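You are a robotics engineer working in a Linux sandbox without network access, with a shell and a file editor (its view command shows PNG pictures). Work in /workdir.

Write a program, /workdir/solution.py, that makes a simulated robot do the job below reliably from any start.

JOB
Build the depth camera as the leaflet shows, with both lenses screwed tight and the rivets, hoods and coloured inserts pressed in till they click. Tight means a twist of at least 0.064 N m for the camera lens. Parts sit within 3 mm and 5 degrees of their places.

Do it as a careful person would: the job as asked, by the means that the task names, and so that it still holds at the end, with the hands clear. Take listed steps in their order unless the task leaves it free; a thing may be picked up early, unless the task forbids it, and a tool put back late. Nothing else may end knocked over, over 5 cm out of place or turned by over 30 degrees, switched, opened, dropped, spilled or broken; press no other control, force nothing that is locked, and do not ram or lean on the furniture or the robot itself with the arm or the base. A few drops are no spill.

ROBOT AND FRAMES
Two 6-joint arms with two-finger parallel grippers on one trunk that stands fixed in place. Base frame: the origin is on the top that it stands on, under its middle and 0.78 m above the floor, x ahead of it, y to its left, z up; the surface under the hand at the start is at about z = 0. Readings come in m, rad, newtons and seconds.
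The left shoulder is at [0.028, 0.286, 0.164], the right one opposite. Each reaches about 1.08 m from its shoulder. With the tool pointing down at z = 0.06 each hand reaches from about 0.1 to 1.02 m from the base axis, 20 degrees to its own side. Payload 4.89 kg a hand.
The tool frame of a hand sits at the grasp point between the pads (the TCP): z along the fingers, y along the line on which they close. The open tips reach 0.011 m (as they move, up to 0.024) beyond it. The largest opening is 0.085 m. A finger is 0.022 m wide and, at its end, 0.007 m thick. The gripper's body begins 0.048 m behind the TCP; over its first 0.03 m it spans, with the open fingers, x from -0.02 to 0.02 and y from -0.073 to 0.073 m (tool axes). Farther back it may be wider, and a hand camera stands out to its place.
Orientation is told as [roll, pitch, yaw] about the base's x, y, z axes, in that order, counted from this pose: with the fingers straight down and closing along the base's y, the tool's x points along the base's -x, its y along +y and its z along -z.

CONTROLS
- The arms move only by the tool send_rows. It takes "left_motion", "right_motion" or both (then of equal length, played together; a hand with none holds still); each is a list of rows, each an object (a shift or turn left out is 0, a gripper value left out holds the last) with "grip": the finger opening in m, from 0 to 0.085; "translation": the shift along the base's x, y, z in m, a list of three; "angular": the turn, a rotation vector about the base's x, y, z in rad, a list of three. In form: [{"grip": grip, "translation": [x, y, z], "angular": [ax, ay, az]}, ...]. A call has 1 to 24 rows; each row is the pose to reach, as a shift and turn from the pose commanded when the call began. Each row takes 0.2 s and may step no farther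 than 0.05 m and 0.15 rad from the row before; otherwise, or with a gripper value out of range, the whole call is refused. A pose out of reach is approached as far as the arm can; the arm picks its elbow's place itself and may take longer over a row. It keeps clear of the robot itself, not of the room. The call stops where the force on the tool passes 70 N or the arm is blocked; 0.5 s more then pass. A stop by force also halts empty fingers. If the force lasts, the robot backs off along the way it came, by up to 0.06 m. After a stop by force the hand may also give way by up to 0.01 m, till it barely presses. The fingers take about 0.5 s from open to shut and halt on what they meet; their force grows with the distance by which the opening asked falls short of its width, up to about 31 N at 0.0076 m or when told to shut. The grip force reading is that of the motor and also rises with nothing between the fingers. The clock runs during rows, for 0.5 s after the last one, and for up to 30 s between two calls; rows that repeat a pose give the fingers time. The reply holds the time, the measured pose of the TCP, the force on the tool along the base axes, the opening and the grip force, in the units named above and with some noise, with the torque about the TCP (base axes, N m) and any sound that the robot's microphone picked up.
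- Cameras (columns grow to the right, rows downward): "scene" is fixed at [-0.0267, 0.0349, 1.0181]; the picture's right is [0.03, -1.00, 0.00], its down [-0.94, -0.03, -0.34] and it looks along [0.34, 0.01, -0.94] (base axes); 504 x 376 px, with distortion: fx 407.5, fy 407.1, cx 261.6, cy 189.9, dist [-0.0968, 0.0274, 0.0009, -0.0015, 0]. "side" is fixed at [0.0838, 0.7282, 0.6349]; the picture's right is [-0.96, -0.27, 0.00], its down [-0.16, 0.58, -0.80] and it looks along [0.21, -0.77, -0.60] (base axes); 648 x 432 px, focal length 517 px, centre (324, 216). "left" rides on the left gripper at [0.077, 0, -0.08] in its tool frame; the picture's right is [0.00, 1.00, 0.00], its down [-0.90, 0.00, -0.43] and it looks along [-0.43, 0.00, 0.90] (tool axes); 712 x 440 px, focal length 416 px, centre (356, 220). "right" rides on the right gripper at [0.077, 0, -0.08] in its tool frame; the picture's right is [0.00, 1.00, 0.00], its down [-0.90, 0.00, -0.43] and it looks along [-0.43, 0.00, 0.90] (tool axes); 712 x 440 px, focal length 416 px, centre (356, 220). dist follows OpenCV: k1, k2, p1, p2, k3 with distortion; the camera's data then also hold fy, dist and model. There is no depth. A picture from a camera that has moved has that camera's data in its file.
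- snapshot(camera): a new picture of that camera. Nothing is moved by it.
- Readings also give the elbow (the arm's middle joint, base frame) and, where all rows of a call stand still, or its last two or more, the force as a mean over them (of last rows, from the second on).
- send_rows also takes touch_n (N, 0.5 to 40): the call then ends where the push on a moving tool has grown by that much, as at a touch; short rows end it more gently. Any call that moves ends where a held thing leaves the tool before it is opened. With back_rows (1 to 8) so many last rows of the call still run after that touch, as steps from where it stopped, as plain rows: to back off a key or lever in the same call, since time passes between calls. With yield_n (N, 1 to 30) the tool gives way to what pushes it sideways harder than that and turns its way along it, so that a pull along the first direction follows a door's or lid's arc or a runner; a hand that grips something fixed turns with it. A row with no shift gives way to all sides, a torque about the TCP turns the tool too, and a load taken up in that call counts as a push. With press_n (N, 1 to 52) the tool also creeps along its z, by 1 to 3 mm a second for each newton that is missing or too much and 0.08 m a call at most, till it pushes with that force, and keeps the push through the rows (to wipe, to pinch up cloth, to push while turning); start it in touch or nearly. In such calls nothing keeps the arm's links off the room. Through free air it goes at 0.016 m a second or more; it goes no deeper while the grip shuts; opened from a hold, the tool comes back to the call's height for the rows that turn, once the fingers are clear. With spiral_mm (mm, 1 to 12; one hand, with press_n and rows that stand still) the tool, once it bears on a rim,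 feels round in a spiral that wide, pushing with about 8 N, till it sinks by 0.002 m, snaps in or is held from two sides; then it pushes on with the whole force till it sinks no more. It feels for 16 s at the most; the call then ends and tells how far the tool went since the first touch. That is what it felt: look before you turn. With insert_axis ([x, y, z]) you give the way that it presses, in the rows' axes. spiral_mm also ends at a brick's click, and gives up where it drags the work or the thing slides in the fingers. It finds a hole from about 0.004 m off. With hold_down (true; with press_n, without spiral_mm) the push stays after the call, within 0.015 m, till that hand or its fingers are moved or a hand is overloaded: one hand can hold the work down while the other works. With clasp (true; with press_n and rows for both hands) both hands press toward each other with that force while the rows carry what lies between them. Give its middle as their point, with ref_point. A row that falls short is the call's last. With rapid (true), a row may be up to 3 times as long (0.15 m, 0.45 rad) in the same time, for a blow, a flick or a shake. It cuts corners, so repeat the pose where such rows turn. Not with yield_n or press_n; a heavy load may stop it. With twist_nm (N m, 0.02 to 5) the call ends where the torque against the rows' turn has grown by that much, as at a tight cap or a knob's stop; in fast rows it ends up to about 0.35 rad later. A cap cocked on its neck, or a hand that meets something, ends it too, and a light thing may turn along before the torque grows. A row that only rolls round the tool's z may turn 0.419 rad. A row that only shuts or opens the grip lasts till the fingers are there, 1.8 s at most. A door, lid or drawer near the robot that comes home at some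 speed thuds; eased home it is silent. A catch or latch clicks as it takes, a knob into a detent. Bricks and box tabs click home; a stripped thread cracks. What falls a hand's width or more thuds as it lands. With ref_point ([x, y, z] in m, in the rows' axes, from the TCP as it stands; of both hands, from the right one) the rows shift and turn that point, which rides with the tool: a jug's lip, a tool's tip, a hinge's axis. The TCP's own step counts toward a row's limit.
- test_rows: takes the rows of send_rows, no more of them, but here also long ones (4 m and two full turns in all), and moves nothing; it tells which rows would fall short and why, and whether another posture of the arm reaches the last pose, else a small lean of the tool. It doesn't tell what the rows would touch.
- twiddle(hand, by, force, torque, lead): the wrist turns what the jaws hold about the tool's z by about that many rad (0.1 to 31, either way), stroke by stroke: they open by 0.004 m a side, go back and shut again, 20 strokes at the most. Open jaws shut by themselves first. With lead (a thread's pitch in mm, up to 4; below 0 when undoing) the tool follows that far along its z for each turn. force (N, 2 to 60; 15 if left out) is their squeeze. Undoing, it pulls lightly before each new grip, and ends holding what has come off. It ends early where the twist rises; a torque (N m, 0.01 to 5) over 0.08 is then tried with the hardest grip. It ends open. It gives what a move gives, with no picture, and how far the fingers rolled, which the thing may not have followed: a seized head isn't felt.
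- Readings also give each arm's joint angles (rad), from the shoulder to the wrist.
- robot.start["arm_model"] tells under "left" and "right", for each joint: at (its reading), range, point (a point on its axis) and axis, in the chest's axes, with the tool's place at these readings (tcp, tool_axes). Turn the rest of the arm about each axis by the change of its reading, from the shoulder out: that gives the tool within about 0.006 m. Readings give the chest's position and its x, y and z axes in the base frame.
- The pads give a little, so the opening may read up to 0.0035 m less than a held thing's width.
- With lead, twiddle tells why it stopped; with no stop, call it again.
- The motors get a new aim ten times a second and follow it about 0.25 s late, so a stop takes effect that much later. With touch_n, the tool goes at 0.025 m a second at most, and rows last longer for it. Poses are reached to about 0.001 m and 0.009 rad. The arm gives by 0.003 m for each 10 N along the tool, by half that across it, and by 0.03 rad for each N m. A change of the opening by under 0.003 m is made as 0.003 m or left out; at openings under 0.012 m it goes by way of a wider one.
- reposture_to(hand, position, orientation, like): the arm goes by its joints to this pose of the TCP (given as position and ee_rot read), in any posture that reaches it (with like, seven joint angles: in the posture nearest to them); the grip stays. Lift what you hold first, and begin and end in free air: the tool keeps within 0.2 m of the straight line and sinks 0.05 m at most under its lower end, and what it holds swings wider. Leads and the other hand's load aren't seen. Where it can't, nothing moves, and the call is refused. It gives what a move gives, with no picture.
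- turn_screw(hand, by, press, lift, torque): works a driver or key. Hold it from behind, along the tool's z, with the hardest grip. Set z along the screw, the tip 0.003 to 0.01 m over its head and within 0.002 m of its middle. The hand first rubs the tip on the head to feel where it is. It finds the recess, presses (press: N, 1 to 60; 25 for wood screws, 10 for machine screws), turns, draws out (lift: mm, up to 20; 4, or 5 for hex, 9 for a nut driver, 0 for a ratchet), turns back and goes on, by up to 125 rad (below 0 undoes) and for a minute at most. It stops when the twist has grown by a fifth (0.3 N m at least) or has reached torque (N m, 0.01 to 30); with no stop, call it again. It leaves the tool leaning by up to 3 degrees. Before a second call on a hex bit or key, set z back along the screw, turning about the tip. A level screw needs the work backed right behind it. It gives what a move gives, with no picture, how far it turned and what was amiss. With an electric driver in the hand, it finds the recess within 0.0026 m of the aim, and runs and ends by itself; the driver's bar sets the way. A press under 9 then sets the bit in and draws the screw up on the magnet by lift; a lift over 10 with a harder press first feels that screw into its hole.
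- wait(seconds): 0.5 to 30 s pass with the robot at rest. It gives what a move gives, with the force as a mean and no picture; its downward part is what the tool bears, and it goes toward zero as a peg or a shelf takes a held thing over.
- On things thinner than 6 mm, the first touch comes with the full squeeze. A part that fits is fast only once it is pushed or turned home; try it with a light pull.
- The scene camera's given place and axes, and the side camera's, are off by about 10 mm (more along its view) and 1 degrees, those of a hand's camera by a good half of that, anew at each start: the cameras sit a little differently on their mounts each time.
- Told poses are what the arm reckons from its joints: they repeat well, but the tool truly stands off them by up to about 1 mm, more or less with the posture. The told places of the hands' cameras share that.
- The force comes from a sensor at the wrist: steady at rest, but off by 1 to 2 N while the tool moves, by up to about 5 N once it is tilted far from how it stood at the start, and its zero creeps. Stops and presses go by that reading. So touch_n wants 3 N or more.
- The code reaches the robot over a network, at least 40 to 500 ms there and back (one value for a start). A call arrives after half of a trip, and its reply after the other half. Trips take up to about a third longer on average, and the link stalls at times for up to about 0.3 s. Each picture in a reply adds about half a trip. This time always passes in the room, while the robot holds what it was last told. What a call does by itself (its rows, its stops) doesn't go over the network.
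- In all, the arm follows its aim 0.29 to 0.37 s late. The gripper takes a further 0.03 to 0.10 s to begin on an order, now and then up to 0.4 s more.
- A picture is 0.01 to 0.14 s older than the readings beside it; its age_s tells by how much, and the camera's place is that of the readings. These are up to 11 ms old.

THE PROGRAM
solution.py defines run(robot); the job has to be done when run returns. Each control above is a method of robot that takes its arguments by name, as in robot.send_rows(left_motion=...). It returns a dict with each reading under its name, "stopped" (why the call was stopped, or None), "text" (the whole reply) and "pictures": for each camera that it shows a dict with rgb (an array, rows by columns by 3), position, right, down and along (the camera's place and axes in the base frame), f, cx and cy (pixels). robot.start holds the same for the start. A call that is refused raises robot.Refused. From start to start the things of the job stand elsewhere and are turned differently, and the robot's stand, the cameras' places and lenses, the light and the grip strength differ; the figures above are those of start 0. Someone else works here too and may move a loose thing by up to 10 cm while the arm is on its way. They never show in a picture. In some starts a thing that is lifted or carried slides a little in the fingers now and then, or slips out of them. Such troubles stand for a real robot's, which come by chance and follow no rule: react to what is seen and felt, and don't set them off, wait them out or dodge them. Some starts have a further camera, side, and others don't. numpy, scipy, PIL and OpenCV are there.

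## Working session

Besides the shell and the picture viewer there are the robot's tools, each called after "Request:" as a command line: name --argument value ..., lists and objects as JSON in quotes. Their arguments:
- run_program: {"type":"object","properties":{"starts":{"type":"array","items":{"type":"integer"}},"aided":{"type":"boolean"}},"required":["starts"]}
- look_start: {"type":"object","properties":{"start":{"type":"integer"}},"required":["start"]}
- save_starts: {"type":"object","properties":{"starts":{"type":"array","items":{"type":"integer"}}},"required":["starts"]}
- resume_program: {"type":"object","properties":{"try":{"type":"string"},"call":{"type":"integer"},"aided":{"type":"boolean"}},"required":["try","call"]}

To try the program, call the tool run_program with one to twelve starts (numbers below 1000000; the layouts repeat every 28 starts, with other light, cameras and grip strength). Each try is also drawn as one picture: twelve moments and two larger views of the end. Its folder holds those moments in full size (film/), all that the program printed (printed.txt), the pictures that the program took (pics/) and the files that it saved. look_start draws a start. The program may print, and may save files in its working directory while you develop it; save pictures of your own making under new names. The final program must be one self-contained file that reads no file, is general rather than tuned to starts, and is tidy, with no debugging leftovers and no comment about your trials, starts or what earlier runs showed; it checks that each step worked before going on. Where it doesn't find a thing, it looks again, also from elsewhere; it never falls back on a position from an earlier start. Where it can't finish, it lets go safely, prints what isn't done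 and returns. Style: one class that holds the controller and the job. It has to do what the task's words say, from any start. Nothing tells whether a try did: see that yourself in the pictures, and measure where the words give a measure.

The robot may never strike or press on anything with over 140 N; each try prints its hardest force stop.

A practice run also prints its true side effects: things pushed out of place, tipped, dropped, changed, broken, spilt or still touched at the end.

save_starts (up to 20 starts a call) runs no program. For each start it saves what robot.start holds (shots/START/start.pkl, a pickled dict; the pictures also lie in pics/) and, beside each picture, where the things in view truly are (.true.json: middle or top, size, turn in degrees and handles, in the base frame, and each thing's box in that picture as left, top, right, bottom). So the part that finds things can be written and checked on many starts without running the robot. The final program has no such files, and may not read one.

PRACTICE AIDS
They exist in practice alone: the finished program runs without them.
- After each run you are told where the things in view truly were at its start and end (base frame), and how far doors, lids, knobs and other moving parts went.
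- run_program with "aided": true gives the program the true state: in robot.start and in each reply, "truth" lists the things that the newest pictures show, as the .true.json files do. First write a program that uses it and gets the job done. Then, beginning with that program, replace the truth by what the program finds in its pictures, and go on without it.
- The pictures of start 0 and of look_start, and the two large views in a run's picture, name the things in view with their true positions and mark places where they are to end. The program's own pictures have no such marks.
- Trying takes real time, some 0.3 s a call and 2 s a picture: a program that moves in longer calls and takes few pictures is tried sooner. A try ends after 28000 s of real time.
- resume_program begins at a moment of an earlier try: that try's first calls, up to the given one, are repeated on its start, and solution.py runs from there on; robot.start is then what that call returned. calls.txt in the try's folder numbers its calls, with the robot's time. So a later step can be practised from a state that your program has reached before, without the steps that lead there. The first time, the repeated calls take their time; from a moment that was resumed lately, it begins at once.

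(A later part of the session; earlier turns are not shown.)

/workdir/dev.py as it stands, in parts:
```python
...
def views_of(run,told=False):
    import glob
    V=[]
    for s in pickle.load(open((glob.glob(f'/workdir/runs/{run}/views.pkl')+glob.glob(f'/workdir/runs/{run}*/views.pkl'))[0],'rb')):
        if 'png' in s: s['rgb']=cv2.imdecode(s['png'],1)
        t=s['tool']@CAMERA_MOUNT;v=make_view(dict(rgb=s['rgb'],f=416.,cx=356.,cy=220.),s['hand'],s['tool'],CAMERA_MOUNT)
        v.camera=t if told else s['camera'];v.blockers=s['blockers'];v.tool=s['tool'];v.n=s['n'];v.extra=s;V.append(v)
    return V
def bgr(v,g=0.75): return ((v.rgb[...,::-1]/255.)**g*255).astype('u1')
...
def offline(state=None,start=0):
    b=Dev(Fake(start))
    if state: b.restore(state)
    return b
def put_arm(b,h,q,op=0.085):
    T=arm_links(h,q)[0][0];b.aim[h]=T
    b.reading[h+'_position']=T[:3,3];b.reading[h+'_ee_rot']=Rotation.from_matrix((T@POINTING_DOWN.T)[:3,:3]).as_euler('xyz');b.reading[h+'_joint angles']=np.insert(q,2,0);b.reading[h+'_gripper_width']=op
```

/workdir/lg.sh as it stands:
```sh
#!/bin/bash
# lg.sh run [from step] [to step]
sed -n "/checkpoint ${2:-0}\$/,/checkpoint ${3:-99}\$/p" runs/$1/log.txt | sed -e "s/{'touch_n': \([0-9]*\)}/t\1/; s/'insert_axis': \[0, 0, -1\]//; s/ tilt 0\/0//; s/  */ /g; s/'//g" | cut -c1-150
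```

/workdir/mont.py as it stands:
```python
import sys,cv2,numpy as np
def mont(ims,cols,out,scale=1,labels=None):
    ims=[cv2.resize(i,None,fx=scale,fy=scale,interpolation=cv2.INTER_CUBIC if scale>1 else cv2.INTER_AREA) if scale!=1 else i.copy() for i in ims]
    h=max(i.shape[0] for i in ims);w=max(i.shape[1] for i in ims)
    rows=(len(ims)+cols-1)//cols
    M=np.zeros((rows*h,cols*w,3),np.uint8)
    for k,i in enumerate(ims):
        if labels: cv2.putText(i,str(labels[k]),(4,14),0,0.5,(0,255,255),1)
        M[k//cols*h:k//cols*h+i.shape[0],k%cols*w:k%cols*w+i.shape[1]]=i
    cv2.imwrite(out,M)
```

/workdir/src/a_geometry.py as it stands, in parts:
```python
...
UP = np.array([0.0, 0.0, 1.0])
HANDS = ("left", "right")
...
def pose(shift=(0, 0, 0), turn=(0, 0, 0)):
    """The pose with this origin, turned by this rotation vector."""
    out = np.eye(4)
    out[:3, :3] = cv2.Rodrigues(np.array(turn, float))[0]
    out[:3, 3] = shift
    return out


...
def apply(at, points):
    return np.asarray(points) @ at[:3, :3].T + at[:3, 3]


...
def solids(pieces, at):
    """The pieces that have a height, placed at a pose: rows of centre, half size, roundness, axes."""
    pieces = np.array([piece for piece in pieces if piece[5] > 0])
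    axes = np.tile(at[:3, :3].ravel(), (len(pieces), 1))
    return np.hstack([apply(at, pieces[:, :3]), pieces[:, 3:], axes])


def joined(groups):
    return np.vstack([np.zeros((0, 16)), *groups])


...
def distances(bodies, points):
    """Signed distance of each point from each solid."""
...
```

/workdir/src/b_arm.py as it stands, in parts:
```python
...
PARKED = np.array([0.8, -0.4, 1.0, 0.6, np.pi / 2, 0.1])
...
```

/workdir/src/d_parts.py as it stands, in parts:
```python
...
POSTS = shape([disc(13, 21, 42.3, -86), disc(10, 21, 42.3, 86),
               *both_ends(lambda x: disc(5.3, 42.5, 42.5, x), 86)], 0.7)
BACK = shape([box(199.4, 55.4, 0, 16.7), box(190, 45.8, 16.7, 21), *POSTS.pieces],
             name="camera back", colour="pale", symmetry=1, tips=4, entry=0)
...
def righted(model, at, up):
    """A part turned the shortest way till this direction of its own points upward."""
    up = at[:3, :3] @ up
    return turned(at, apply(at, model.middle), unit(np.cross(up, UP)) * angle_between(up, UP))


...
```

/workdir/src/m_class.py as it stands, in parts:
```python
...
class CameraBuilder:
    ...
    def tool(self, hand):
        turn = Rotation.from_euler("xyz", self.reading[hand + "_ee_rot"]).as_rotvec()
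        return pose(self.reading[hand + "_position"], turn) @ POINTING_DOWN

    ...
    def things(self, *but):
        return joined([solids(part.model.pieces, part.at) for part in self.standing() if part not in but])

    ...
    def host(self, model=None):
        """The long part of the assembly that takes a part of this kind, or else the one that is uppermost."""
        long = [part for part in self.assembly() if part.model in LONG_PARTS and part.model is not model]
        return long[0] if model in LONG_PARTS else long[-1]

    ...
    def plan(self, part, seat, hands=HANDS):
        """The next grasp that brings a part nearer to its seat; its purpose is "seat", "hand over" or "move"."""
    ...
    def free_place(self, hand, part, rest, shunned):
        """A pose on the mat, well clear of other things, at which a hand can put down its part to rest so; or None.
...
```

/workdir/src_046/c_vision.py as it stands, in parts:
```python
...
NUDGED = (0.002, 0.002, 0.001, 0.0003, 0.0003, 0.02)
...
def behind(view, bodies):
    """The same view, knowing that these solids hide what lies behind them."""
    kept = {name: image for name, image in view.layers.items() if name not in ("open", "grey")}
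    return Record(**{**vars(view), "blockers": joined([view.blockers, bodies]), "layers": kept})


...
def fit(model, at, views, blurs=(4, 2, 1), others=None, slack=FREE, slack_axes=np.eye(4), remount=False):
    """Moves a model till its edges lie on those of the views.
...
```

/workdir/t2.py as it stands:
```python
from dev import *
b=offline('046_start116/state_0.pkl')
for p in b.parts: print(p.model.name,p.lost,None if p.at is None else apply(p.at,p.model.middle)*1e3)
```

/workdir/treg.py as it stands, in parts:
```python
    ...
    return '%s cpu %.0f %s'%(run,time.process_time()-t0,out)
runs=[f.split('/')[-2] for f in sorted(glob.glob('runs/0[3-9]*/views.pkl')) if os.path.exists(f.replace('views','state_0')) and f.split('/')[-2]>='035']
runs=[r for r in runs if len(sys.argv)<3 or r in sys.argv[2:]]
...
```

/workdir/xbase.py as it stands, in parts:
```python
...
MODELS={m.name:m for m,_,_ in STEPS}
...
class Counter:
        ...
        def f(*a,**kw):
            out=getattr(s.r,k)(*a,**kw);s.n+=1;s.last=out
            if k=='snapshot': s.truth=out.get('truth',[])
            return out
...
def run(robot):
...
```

```bash
cd /workdir; ./lg.sh 047_start125 0 2 | head -34; echo; ./lg.sh 047_start124 1 2; cat > t.py <<'E'
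from dev import *
V=views_of('047_start125')
W=[v for v in V if v.extra['tag']=='put'];print([v.n for v in W])
cv2.imwrite('view/a.png',cv2.resize(np.vstack([np.hstack([bgr(v) for v in W[k:k+2]]) for k in (0,2)]),None,fx=0.8,fy=0.8,interpolation=cv2.INTER_AREA))
for v in W: print([(t['name'],t['centre'],t['tilt']) for t in v.extra['truth'] if t['name'] in('circuit board','camera back')],v.tool[:3,3]*1e3)
E
python t.py
```

```text
75 112 == checkpoint 0
87 160 inspect r camera back flat share 0.70 moved [ 1.4 0.3 -2. ] err[1.2 0.4 0.5]
87 160 take seat r cost 0.8 lean 0.00 open 55/69
96 177 cmd r t4 [282.9 -43.6 30.9] F [ 0.2 0.6 -5.1] Mz 0.02 15 ; 
98 180 set down camera back [282.9 -44.3 6. ] z[0.0, 0.0, 1.0] yaw-89.9
108 189 confirm share 0.68/0.68 [283.4 -45.2 6.1] z[-0.017, -0.002, 1.0] yaw90.1 err[ 1.1 -0.2 0.4] tilt 1/0
108 189 == checkpoint 1
120 207 inspect l circuit board flat share 0.75 moved [-1.4 -0.6 0.2] err[-0.1 -0.3 0.2]
120 207 take seat l cost 0.5 lean 0.00 open 44/58
133 231 host back 2 shares [0.63, 0.57] moved [-1.4 1.3 0.6] err[-0.4 1.1 1. ]
133 231 posts 0.45 err[-0.1 -1.5 1.7]
133 231 hold [0.7 0.1 0.1] dip 0.0 after err[-0.3 0.6 0.4]
143 246 cmd l t4 [282.7 -34.2 68. ] F [-0.6 0.2 1.2] Mz 0.0 7 ; 
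144 248 cmd l t8 [282.2 -34.3 66.9] F [-0.5 0.2 0.3] Mz -0.01 5 ; 
145 251 cmd l t11 [282.2 -33.9 59.5] F [-0.2 -0.2 1.4] Mz 0.0 10 ; 
146 268 cmd l {press_n: 9, spiral_mm: 4, } [282.4 -33.8 57.8] F [-0.1 -1.3 7.3] Mz 0.19 
148 272 !! SETBACK 1 the circuit board does not go in
154 277 host back 2 shares [0.65, 0.6] moved [ 0.6 2.6 -0.5] err[-0.5 1.1 1.2]
154 277 posts 0.44 err[-1.1 0.2 0.8]
154 277 hold [0. 0.1 0.1] dip -7.1 after err[-0.6 0.5 0.5] tilt 7/7
161 288 cmd l t4 [281.9 -30.1 67.2] F [-0.3 0. 0.7] Mz 0.0 5 ; 
162 290 cmd l t8 [282.2 -30.1 57.4] F [0.1 0.3 0.9] Mz 0.04 10 ; 
163 292 cmd l t11 [282.1 -30.7 56.9] F [-0.3 0.5 1.1] Mz 0.02 5 ; 
164 309 cmd l {press_n: 9, spiral_mm: 5, } [289.4 -29. 56.1] F [-3.4 5.4 9.2] Mz -0.07 
166 313 !! SETBACK 1 the circuit board does not go in

110 203 == checkpoint 1
121 218 inspect r circuit board flat share 0.71 moved [ 0. 0.2 -0.1] err[ 0.2 -0.5 -0.1]
121 218 take seat r cost 0.4 lean 0.00 open 44/58
134 241 host back 2 shares [0.68, 0.79] moved [ 0.3 -0.8 0.8] err[-0.2 -1. 2.7]
134 241 posts 0.59 err[ 2.3 -0.6 0.7]
134 241 hold [-0.1 0. -0.2] dip -0.1 after err[ 0.5 -0.1 0.5] tilt 1/0
142 254 cmd r t4 [ 246.2 -163. 68.7] F [-0.1 -0.5 -0.5] Mz 0.02 5 ; 
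143 255 cmd r t8 [ 246.4 -163.1 68.7] F [-1.1 -0.5 1.9] Mz -0.06 4 ; 
144 257 cmd r t11 [ 246.3 -162.8 68.7] F [ 0. -0.6 0.1] Mz 0.01 4 ; 
145 262 cmd r {press_n: 9, spiral_mm: 4, } [ 246. -159. 58.8] F [-0.5 0.2 -0.6] Mz 0.03 3 it sank and bears again, or is held from two sides; 
146 264 !! SETBACK 1 the circuit board does not go in
152 270 host back 2 shares [0.74, 0.81] moved [-2.6 -0. 1.3] err[-0.3 -0.6 2. ]
152 270 posts 0.58 err[-0.4 -0.2 2.3]
152 270 hold [ 0.1 -0. -0.4] dip 0.7 after err[-0.6 -0.4 1.3] tilt 1/1
156 280 cmd r t4 [ 243.2 -161.7 48. ] F [ 0.4 -0.6 -0.4] Mz 0.01 21 ; 
156 280 release at [ 0.5 0.2 -0.4] F [ 0.4 -0.6 -0.4]
168 292 confirm share 0.68/0.51 [ 243.2 -162.3 27.2] z[0.002, 0.002, 1.0] yaw92.6 err[-0.8 -0.3 0.2]
168 292 == checkpoint 2
[130, 133, 151, 154]
[('camera back', [0.282, -0.045, 0.027], 0), ('circuit board', [0.393, -0.045, 0.108], 0)] [393.3 -32.8 123.7]
[('camera back', [0.282, -0.045, 0.027], 0), ('circuit board', [0.173, -0.046, 0.108], 0)] [172.8 -32.8 123.9]
[('camera back', [0.283, -0.045, 0.027], 0), ('circuit board', [0.392, -0.047, 0.109], 7)] [392.4 -34.4 125.2]
[('camera back', [0.283, -0.045, 0.027], 0), ('circuit board', [0.173, -0.046, 0.109], 7)] [172.5 -32.9 125.2]
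```

View /workdir/view/a.png

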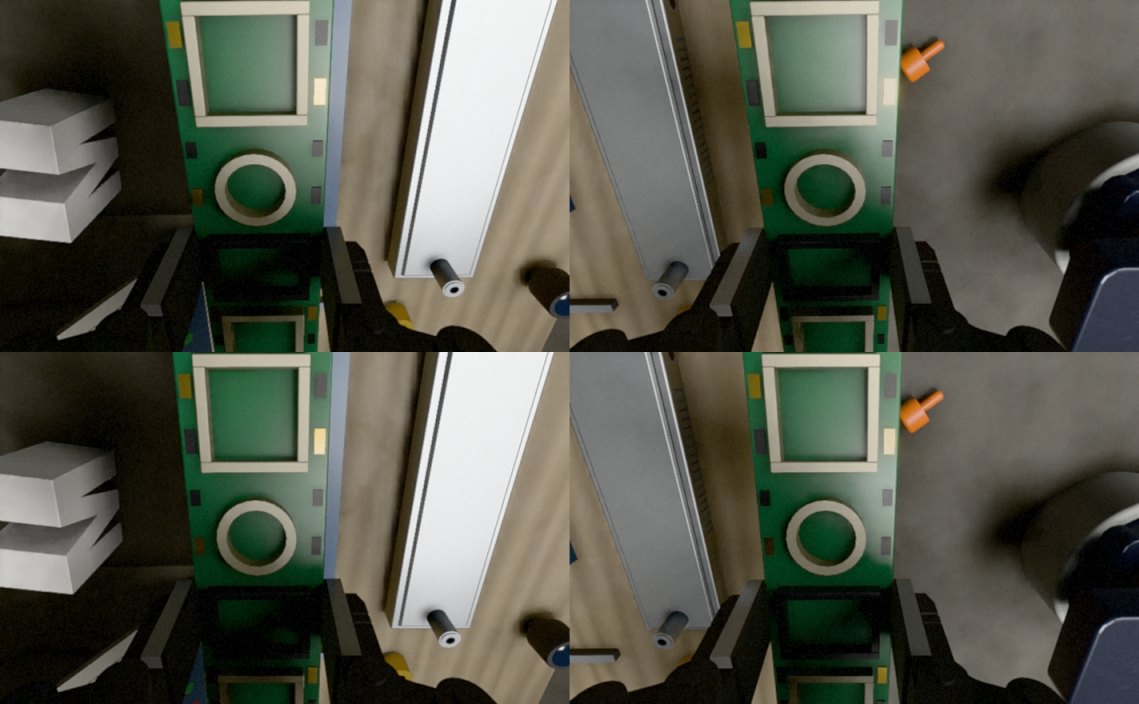

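```bash
cd /workdir; cat > t.py <<'E'
from dev import *
import multiprocessing as mp
def both(at,W,others):
    return [fit(POSTS,a,W,(2,1,1),joined([others,solids(BACK.pieces[:2],a)]),NUDGED) for a in (at,at@pose(turn=np.pi*UP))]
def one(run):
    if not os.path.exists('runs/%s/state_1.pkl'%run) or not os.path.exists('runs/%s/state_0.pkl'%run): return ''
    V=views_of(run);b=offline(run+'/state_1.pkl');host=b.parts[0]
    W=[v for v in V if v.n<=b.robot.n and v.extra['tag']=='confirm'][-3:]
    others=b.things(host);s=run[2:3]+run[9:]
    F=both(host.at,W,others);s+=' c %.2f/%.2f'%(F[0].share,F[1].share)
    W=[v for v in V if v.n>b.robot.n and v.extra['tag']=='put'][:2]
    W=[behind(v,joined([solids(MODELS[n].pieces,v.tool@ih) for n,ih,op in v.extra['held'].values()])) for v in W]
    b.parts[1].lost=True;F=both(host.at,W,b.things(host));s+=' p %.2f/%.2f'%(F[0].share,F[1].share)
    b=offline(run+'/state_0.pkl');p=b.parts[0]
    for h in HANDS: put_arm(b,h,PARKED)
    g=b.plan(p,b.seats[0]) 
    if g:
        p.in_hand=g.in_hand;b.held[g.hand]=p;pl=b.free_place(g.hand,p,righted(BACK,p.at,UP),None)
        s+=' gap %s'%(None if pl is None else '%.0f'%(1e3*distances(joined([b.floors[1:],b.things()]),apply(pl,BACK.points)).min()))
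    return s
runs=[f.split('/')[-2] for f in sorted(glob.glob('runs/0[3-9]*/views.pkl')) if f.split('/')[-2]>='040']
with mp.Pool(2) as P: R=[r for r in P.imap(one,runs) if r]
for k in range(0,len(R),3): print(' | '.join(R[k:k+3]))
E
time python t.py
```

```text
multiprocessing.pool.RemoteTraceback: 
"""
Traceback (most recent call last):
  File "/workdir/t.py", line 16, in one
    g=b.plan(p,b.seats[0])
  File "/workdir/src/m_class.py", line 587, in plan
    best = next((grasp for grasp in self.grasps(part, grips_from_above(model), hands, "seat")[:40]
                                    ~~~~~~~~~~~^^^^^^^^^^^^^^^^^^^^^^^^^^^^^^^^^^^^^^^^^^^^^^
  File "/workdir/src/m_class.py", line 532, in grasps
    cost += sum(np.interp(angle_to(miss.tool, tool), [0, 0.6], [5, 1])
            ~~~^^^^^^^^^^^^^^^^^^^^^^^^^^^^^^^^^^^^^^^^^^^^^^^^^^^^^^^
  File "/workdir/src/m_class.py", line 533, in <genexpr>
    for miss in self.misses if miss.hand == hand)
                               ^^^^^^^^^
AttributeError: 'str' object has no attribute 'hand'
"""

The above exception was the direct cause of the following exception:

Traceback (most recent call last):
  File "/workdir/t.py", line 22, in <module>
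    with mp.Pool(2) as P: R=[r for r in P.imap(one,runs) if r]
                                        ~~~~~~^^^^^^^^^^
AttributeError: 'str' object has no attribute 'hand'

real	0m2.307s
user	0m2.391s
sys	0m1.817s
```

```bash
cd /workdir; ls; wc -l src/*.py; cat t.py
```

```text
an_probe.py
build.py
cal0.py
cal1.py
cal_004.npy
cal_004b.npy
det.py
dev.py
e1.py
ed.py
geo.py
kin0.py
lg.sh
log.txt
m1.py
m_class_old.txt
m_class_v1.txt
mk.sh
mont.py
mounts.pkl
names.py
pics
runs
shots
solution.py
src
src_031
src_041
src_044
src_046
start0
t.py
t1.py
t2.py
treg.py
truthtab.py
view
x2.py
x3.py
x4.py
x5.py
x6.py
x7.py
xbase.py
xh.py
xlib.py
xr.py
   171 src/a_geometry.py
   142 src/b_arm.py
   242 src/c_vision.py
   167 src/d_parts.py
   272 src/e_find.py
  1021 src/m_class.py
     4 src/z_run.py
  2019 total
from dev import *
import multiprocessing as mp
def both(at,W,others):
    return [fit(POSTS,a,W,(2,1,1),joined([others,solids(BACK.pieces[:2],a)]),NUDGED) for a in (at,at@pose(turn=np.pi*UP))]
def one(run):
    if not os.path.exists('runs/%s/state_1.pkl'%run) or not os.path.exists('runs/%s/state_0.pkl'%run): return ''
    V=views_of(run);b=offline(run+'/state_1.pkl');host=b.parts[0]
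    W=[v for v in V if v.n<=b.robot.n and v.extra['tag']=='confirm'][-3:]
    others=b.things(host);s=run[2:3]+run[9:]
    F=both(host.at,W,others);s+=' c %.2f/%.2f'%(F[0].share,F[1].share)
    W=[v for v in V if v.n>b.robot.n and v.extra['tag']=='put'][:2]
    W=[behind(v,joined([solids(MODELS[n].pieces,v.tool@ih) for n,ih,op in v.extra['held'].values()])) for v in W]
    b.parts[1].lost=True;F=both(host.at,W,b.things(host));s+=' p %.2f/%.2f'%(F[0].share,F[1].share)
    b=offline(run+'/state_0.pkl');p=b.parts[0]
    for h in HANDS: put_arm(b,h,PARKED)
    g=b.plan(p,b.seats[0]) 
    if g:
        p.in_hand=g.in_hand;b.held[g.hand]=p;pl=b.free_place(g.hand,p,righted(BACK,p.at,UP),None)
        s+=' gap %s'%(None if pl is None else '%.0f'%(1e3*distances(joined([b.floors[1:],b.things()]),apply(pl,BACK.points)).min()))
    return s
runs=[f.split('/')[-2] for f in sorted(glob.glob('runs/0[3-9]*/views.pkl')) if f.split('/')[-2]>='040']
with mp.Pool(2) as P: R=[r for r in P.imap(one,runs) if r]
for k in range(0,len(R),3): print(' | '.join(R[k:k+3]))
```

```bash
cd /workdir; sed -n 1,330p src/m_class.py
```

```text
# ---------------------------------------------------------------- the controller and the job

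class Setback(Exception):
    """A move or a step that did not come off."""


def other(hand):
    return HANDS[1 - HANDS.index(hand)]


def row_to(start, end, turn):
    return {"translation": (end[:3, 3] - start[:3, 3]).tolist(), "angular": turn.tolist()}


class CameraBuilder:
    """Drives the two arms, keeps track of the parts, and works through the leaflet."""

    def __init__(self, robot):
        self.robot = robot
        self.reading = robot.start
        self.aim = {hand: self.tool(hand) for hand in HANDS}        # the pose last commanded
        self.mount = {hand: CAMERA_MOUNT for hand in HANDS}         # the camera's pose in the tool's axes
        self.cast = {hand: np.zeros(3) for hand in HANDS}           # the camera's colour cast
        self.held = {hand: None for hand in HANDS}
        self.misses = []                                            # the grasps tried in the present step
        self.clicks = self.setbacks = 0
        self.parts = [Record(model=model, at=None, lost=True, flat=True, seat=None, ready=False, searches=0, misfits=0)
                      for model, _, _ in STEPS]
        self.seats = [Record(model=model, at=pose((x * MM, 0, z * MM)), part=None, hand=None, done=False)
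                      for model, x, z in STEPS]
        self.mat = None
        self.floors = joined([])                                    # fixed things on which parts may lie
        self.leaflet = joined([])
        self.keep_out = joined([])
        self.doubtful = joined([])                                  # places where a find came to nothing
        self.random = np.random.default_rng(0)

    # ------------------------------------------------------------ state

    def tool(self, hand):
        turn = Rotation.from_euler("xyz", self.reading[hand + "_ee_rot"]).as_rotvec()
        return pose(self.reading[hand + "_position"], turn) @ POINTING_DOWN

    def joints(self, hand):
        return np.delete(self.reading[hand + "_joint angles"], 2)

    def opening(self, hand):
        return float(np.clip(self.reading[hand + "_gripper_width"], 0, 0.085))

    def force(self, hand):
        return np.array(self.reading[hand + "_force"])

    def standing(self):
        """The parts that are in the assembly, or on the table at known places."""
        return [part for part in self.parts if (part.seat or not part.lost) and part not in self.held.values()]

    def things(self, *but):
        return joined([solids(part.model.pieces, part.at) for part in self.standing() if part not in but])

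    def obstacles(self, *but):
        return joined([self.floors, self.leaflet, self.keep_out, self.things(*but)])

    def supports(self, model):
        """The solids on which a part of this kind may lie."""
        small = [part for part in self.parts if model in LONG_PARTS or part.model in SMALL_PARTS]
        return joined([self.floors, self.things(*small)])

    def assembly(self):
        return [part for part in self.parts if part.seat]

    def host(self, model=None):
        """The long part of the assembly that takes a part of this kind, or else the one that is uppermost."""
        long = [part for part in self.assembly() if part.model in LONG_PARTS and part.model is not model]
        return long[0] if model in LONG_PARTS else long[-1]

    def place_of(self, seat):
        host = self.host(seat.model)
        return host.at @ inverse(host.seat.at) @ seat.at

    def move_assembly(self, host, at):
        change = at @ inverse(host.at)
        for part in self.assembly():
            part.at, part.lost = change @ part.at, False

    def hand_balls(self, hand, opening=None):
        """Balls that fill out the gripper and what it holds."""
        balls = gripper_balls(self.opening(hand) if opening is None else opening)
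        part = self.held[hand]
        if part is None:
            return balls
        points = apply(part.in_hand, bulk(part.model))
        return np.vstack([balls, np.column_stack([points, np.zeros(len(points))])])

    def room(self, hand, joints, balls, bodies, other_joints=None):
        """For each posture: the gap to the solids and the table; negative where the robot is in its own way."""
        joints = np.reshape(joints, (-1, 6))
        gaps = np.full(len(joints), -1.0)
        valid = np.flatnonzero(((joints > JOINT_LOW) & (joints < JOINT_HIGH)).all(1))
        if not len(valid):
            return gaps
        centres, radii, links = arm_balls(hand, joints[valid], balls)
        other_joints = self.joints(other(hand)) if other_joints is None else other_joints
        other_centres, other_radii, other_links = arm_balls(other(hand), other_joints, self.hand_balls(other(hand)))
        far, near, moving = links >= 6, links <= 2, links > 1
        arm, other_arm = radii > 0.02, other_radii > 0.02
        own = np.minimum.reduce([
            ball_gaps(centres[:, far], radii[far], centres[:, near], radii[near]) - 0.028,
            ball_gaps(centres[:, arm], radii[arm], other_centres[0], other_radii) - 0.028,
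            ball_gaps(centres, radii, other_centres[0, other_arm], other_radii[other_arm]) - 0.028])
        centres, radii = centres[:, moving], radii[moving]
        flat = centres.reshape(-1, 3)
        low = np.flatnonzero(centres[..., 2] - radii < 0.33)
        each = np.minimum(centres[..., 2], SIDE_ROOM - np.abs(centres[..., 1])) - radii
        if self.mat is not None:
            aside, ahead, _ = np.moveaxis(apply(inverse(self.mat), centres), 2, 0)
            over_table = np.minimum(TABLE_ROOM[1] - ahead, np.maximum(TABLE_ROOM[0] - np.abs(aside), -ahead))
            each = np.minimum(each, over_table - radii)
        if len(low) and len(bodies):
            each.flat[low] = np.minimum(each.flat[low], distances(bodies, flat[low]).min(1) - radii[low % len(radii)])
        trunk = (distances(TRUNK, flat).min(1).reshape(each.shape) - radii).min(1) - 0.008
        gaps[valid] = np.where(np.minimum(own, trunk) > 0, each.min(1), -1.0)
        return gaps

    # ------------------------------------------------------------ moves

    def command(self, hand, rows, **options):
        """Sends one call of rows; tells why it stopped, or None."""
        try:
            self.reading = self.robot.send_rows(**{hand + "_motion": rows}, **options)
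        except self.robot.Refused as refusal:
            raise Setback("a move was refused: %s" % refusal) from refusal
        self.clicks += bool(re.search("snap|click", str(self.reading.get("heard"))))
        stopped = self.reading["stopped"] or ("out of reach" if "out of reach" in self.reading["text"] else None)
        if stopped or "press_n" in options:
            self.aim[hand] = self.tool(hand)
        if self.held[hand] and "left the tool" in str(stopped):
            self.lose(hand)
        return stopped

    def send(self, hand, poses, grip=None, **options):
        """Takes the tool through these poses; tells why it stopped on the way, or None."""
        poses = list(poses)
        while poses:
            start, rows = self.aim[hand], []
            while poses and len(rows) < 24 and (not rows or np.linalg.norm(rows[-1]["angular"]) < 2.5):
                at = poses.pop(0)
                rows.append(row_to(start, at, turn_between(start, at)))
                if grip is not None:
                    rows[-1]["grip"] = float(np.clip(grip, 0, 0.085))
            stopped = self.command(hand, rows, **options)
            if stopped:
                return stopped
            if "press_n" not in options:
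                self.aim[hand] = at
        return None

    def grip(self, hand, opening):
        self.command(hand, [{"grip": float(np.clip(opening, 0, 0.085))}])

    def glide(self, hand, target, step=0.02, **options):
        return self.send(hand, straight(self.aim[hand], target, step) + [target], **options)

    def nudge(self, hand, shift, step=0.02, **options):
        return self.glide(hand, shifted(self.aim[hand], shift), step, **options)

    def back_off(self, hand, shift, step=0.012):
        """Leaves a contact. In free air the tool stands where it is commanded to, whatever pressed on it before."""
        self.nudge(hand, shift, step)
        self.aim[hand] = self.tool(hand)

    def settle(self, hand, target, tip, axis=UP, tolerance=0.00025):
        """Brings a point that rides with the tool onto the line along an axis through its place at the target.

        The arm leaves out steps of under half a millimetre, so it steps aside and comes back.
        """
        for attempt in range(8):
            error = apply(target, tip) - apply(self.tool(hand), tip)
            error -= (error @ axis) * axis
            twist = turn_between(self.tool(hand), target)
            if np.linalg.norm(error) < tolerance * (1 + attempt / 8) and np.linalg.norm(twist) < 0.001 * (4 + attempt):
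                return
            gain = 1 if np.linalg.norm(error) > MM else 0.5
            aim = shifted(turned(self.aim[hand], apply(self.aim[hand], tip), 0.7 * twist), gain * error)
            aside = shifted(aim, 0.002 * np.sign(error) * (np.abs(error) > tolerance / 2))
            self.send(hand, [aside, aside, aim])

    def lower(self, hand, depth, force=4):
        """Lowers the tool by this much at most, till it touches with this force."""
        unloaded = self.force(hand)
        self.nudge(hand, -depth * UP, 0.0015, touch_n=force)
        self.ease(hand, unloaded)

    def ease(self, hand, unloaded):
        """Takes most of the push off the tool."""
        push = self.force(hand) - unloaded
        if np.linalg.norm(push) > 4:
            self.nudge(hand, 0.8 * push * GIVE)

    def in_reach(self, hand, poses):
        """Asks the robot, which keeps clear of itself, whether it would take a tool all the way through these poses."""
        start, rows, last = self.aim[hand], [], np.zeros(3)
        for at in poses[::-(len(poses) // 24 + 1)][::-1]:
            turn = turn_between(start, at)
            last = min((turn, turn - 2 * np.pi * unit(turn)), key=lambda one: np.linalg.norm(one - last))
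            rows.append(row_to(start, at, last))
        try:
            return "fall short" not in self.robot.test_rows(**{hand + "_motion": rows})["text"]
        except self.robot.Refused:
            return False

    def route(self, hand, target, margin=0.025):
        """Tool poses that lead to the target clear of everything, or None."""
        start, balls, bodies = self.aim[hand], self.hand_balls(hand), self.obstacles()
        first, last = self.joints(hand), joints_for(hand, target)[0]
        at_ends = self.room(hand, [first, last], balls, bodies)
        if at_ends[1] < 0:
            return None

        def clear(poses):
            joints = np.vstack([first, joints_for(hand, poses)])
            if np.isnan(joints).any() or np.abs(np.diff(joints, axis=0)).max() > 0.5:
                return False
            thirds = np.array([1, 2, 3])[:, None] / 3 * np.diff(joints, axis=0)[:, None]
            joints = (joints[:-1, None] + thirds).reshape(-1, 6)
            places = arm_links(hand, joints)[0][:, :3, 3]
            away = np.linalg.norm(places[:, None] - [start[:3, 3], target[:3, 3]], axis=2)
            wanted = np.minimum(margin, (np.maximum(at_ends, -0.004) - 0.002 + 0.2 * away).min(1))
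            gaps = self.room(hand, joints, balls, bodies)
            return ((gaps > wanted) | ((at_ends[0] == -1) & (away[:, 0] < 0.05))).all()

        def ways():
            if np.linalg.norm(target[:3, 3] - start[:3, 3]) < 0.15 and np.abs(last - first).max() < 1:
                yield straight(start, target, 0.03)
            yield sweep(hand, first, last)
            for rises in sorted(itertools.product((0, 0.04, 0.09, 0.16, 0.28), repeat=2), key=sum)[1:]:
                up, over = shifted(start, rises[0] * UP), shifted(target, rises[1] * UP)
                ends = joints_for(hand, [up, over])
                if not np.isnan(ends).any():
                    yield straight(start, up) + [up] + sweep(hand, *ends) + [over] + straight(over, target)
            vias = (first + last) / 2 + np.random.default_rng(0).normal(0, 1, (400, 6)) * [0.5, 0.4, 0.5, 0.5, 0.3, 0.6]
            vias = vias[self.room(hand, vias, balls, bodies) > 2 * margin]
            for via in sorted(vias, key=lambda via: np.linalg.norm(via - first) + np.linalg.norm(via - last))[:40]:
                for rise in (0.0, 0.07):
                    up, over = shifted(start, rise * UP), shifted(target, rise * UP)
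                    ends = joints_for(hand, [up, over])
                    if not np.isnan(ends).any():
                        there, onward = sweep(hand, ends[0], via), sweep(hand, via, ends[1])
                        yield straight(start, up) + there + there[-1:] + onward + straight(over, target)

        return next((poses for poses in itertools.islice(filter(clear, ways()), 8) if self.in_reach(hand, poses)), None)

    def travel(self, hand, target, grip=None):
        poses = self.route(hand, target)
        if poses is None and grip is not None:
            self.grip(hand, grip)
            poses = self.route(hand, target)
        if poses is None:
            raise Setback("no clear way for the %s hand" % hand)
        stopped = self.send(hand, poses + [target] * 2, grip)
        self.check_grip(hand)
        if stopped:
            raise Setback("the %s hand stopped on its way: %s" % (hand, stopped))

    def withdraw(self, hand):
        """Draws a hand back toward the robot, just above the height of the leaflet."""
        x, _, z = self.aim[hand][:3, 3]
        self.nudge(hand, max(0, LEAFLET_TOP + 0.032 - z) * UP)
        self.nudge(hand, [min(0, 0.33 - x), 0, 0], 0.035)

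    def park(self, hand, swing=PARKED[0]):
        posture = np.array([swing, *PARKED[1:]])
        if np.abs(self.joints(hand) - posture).max() > 0.1:
            self.travel(hand, arm_links(hand, posture)[0][0])

    # ------------------------------------------------------------ looking

    def look(self, hand):
        view = make_view(self.robot.snapshot(camera=hand)["pictures"][hand], hand, self.tool(hand), self.mount[hand])
        view.cast, view.mat = self.cast[hand], self.mat
        arms = [arm_solids(one, self.joints(one), self.opening(one)) for one in HANDS]
        view.blockers = joined([TRUNK, self.leaflet, *arms])
        return view

    def look_past(self, hand):
        """A view in which what the hands hold counts as being in the way."""
        return behind(self.look(hand), joined([solids(part.model.pieces, self.tool(one) @ part.in_hand)
                                               for one, part in self.held.items() if part]))

    def look_from(self, hand, choices, look=None):
        """A view from the first tool pose of each choice that the hand can take."""
        views = []
        for tools in choices:
            gaps = self.room(hand, joints_for(hand, tools), self.hand_balls(hand), self.obstacles())
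            way = next(filter(None, (self.route(hand, tool) for tool, gap in zip(tools, gaps) if gap > 0.015)), None)
            if way:
                self.send(hand, way + way[-1:] * 2)
                views.append((look or self.look_past)(hand))
                self.check_grip(hand)
        return views

    def vantages(self, hand, spots, far, count=250):
        """Free tool poses from which the camera looks at these spots: each with how well and whence it sees them."""
        picture = self.robot.start["pictures"][hand]
        field = np.array([picture["cx"], picture["cy"]]) / picture["f"] * 0.88
        tools = [aiming(tool_down(UP, self.random.uniform(-np.pi, np.pi), self.random.uniform(-0.2, 0.35)),
                        (self.random.choice(spots) + self.random.choice(spots)) / 2,
                        far * self.random.uniform(0.9, 1.15)) for _ in range(count)]
        postures, bodies = joints_for(hand, tools), self.obstacles()
        gaps = self.room(hand, postures, self.hand_balls(hand), bodies, PARKED)
        screens = joined([TRUNK, arm_solids(other(hand), PARKED, 0.085), bodies[bodies[:, 2] > 0.1]])
        for k in np.flatnonzero(gaps > 0.03):
            camera = tools[k] @ CAMERA_MOUNT
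            local = apply(inverse(camera), spots)
            sight = unit(camera[:3, 3] - spots)
            seen = (np.abs(local[:, :2]) < field * local[:, 2:]).all(1)
            seen &= ~hidden(joined([screens, arm_solids(hand, postures[k], self.opening(hand))]), spots, camera[:3, 3])
            worth = np.minimum(1, far / np.linalg.norm(local, axis=1))
            worth *= np.interp(sight[:, 2], [0.45, 0.7, 0.96, 1], [0, 1, 1, 0.5])
            ease = 1 - 0.07 * abs(postures[k, 5]) - 0.8 * max(0, MIRROR[hand][1] * camera[1, 3])
            yield Record(hand=hand, tool=tools[k], joints=postures[k], sight=sight, worth=seen * worth, ease=ease)

    def scan(self, hands, spots, far, sides, most):
        """Takes pictures, this many at most, that show each of the spots from so many sides."""
        offers = [offer for hand in hands for offer in self.vantages(hand, spots, far)]
        wanted, chosen, views = np.full(len(spots), float(sides)), [], []
        while offers and len(chosen) < most:
            gains = [np.minimum(offer.worth, wanted) @ wanted * offer.ease for offer in offers]
            if max(gains) < 0.02 * len(spots):
```

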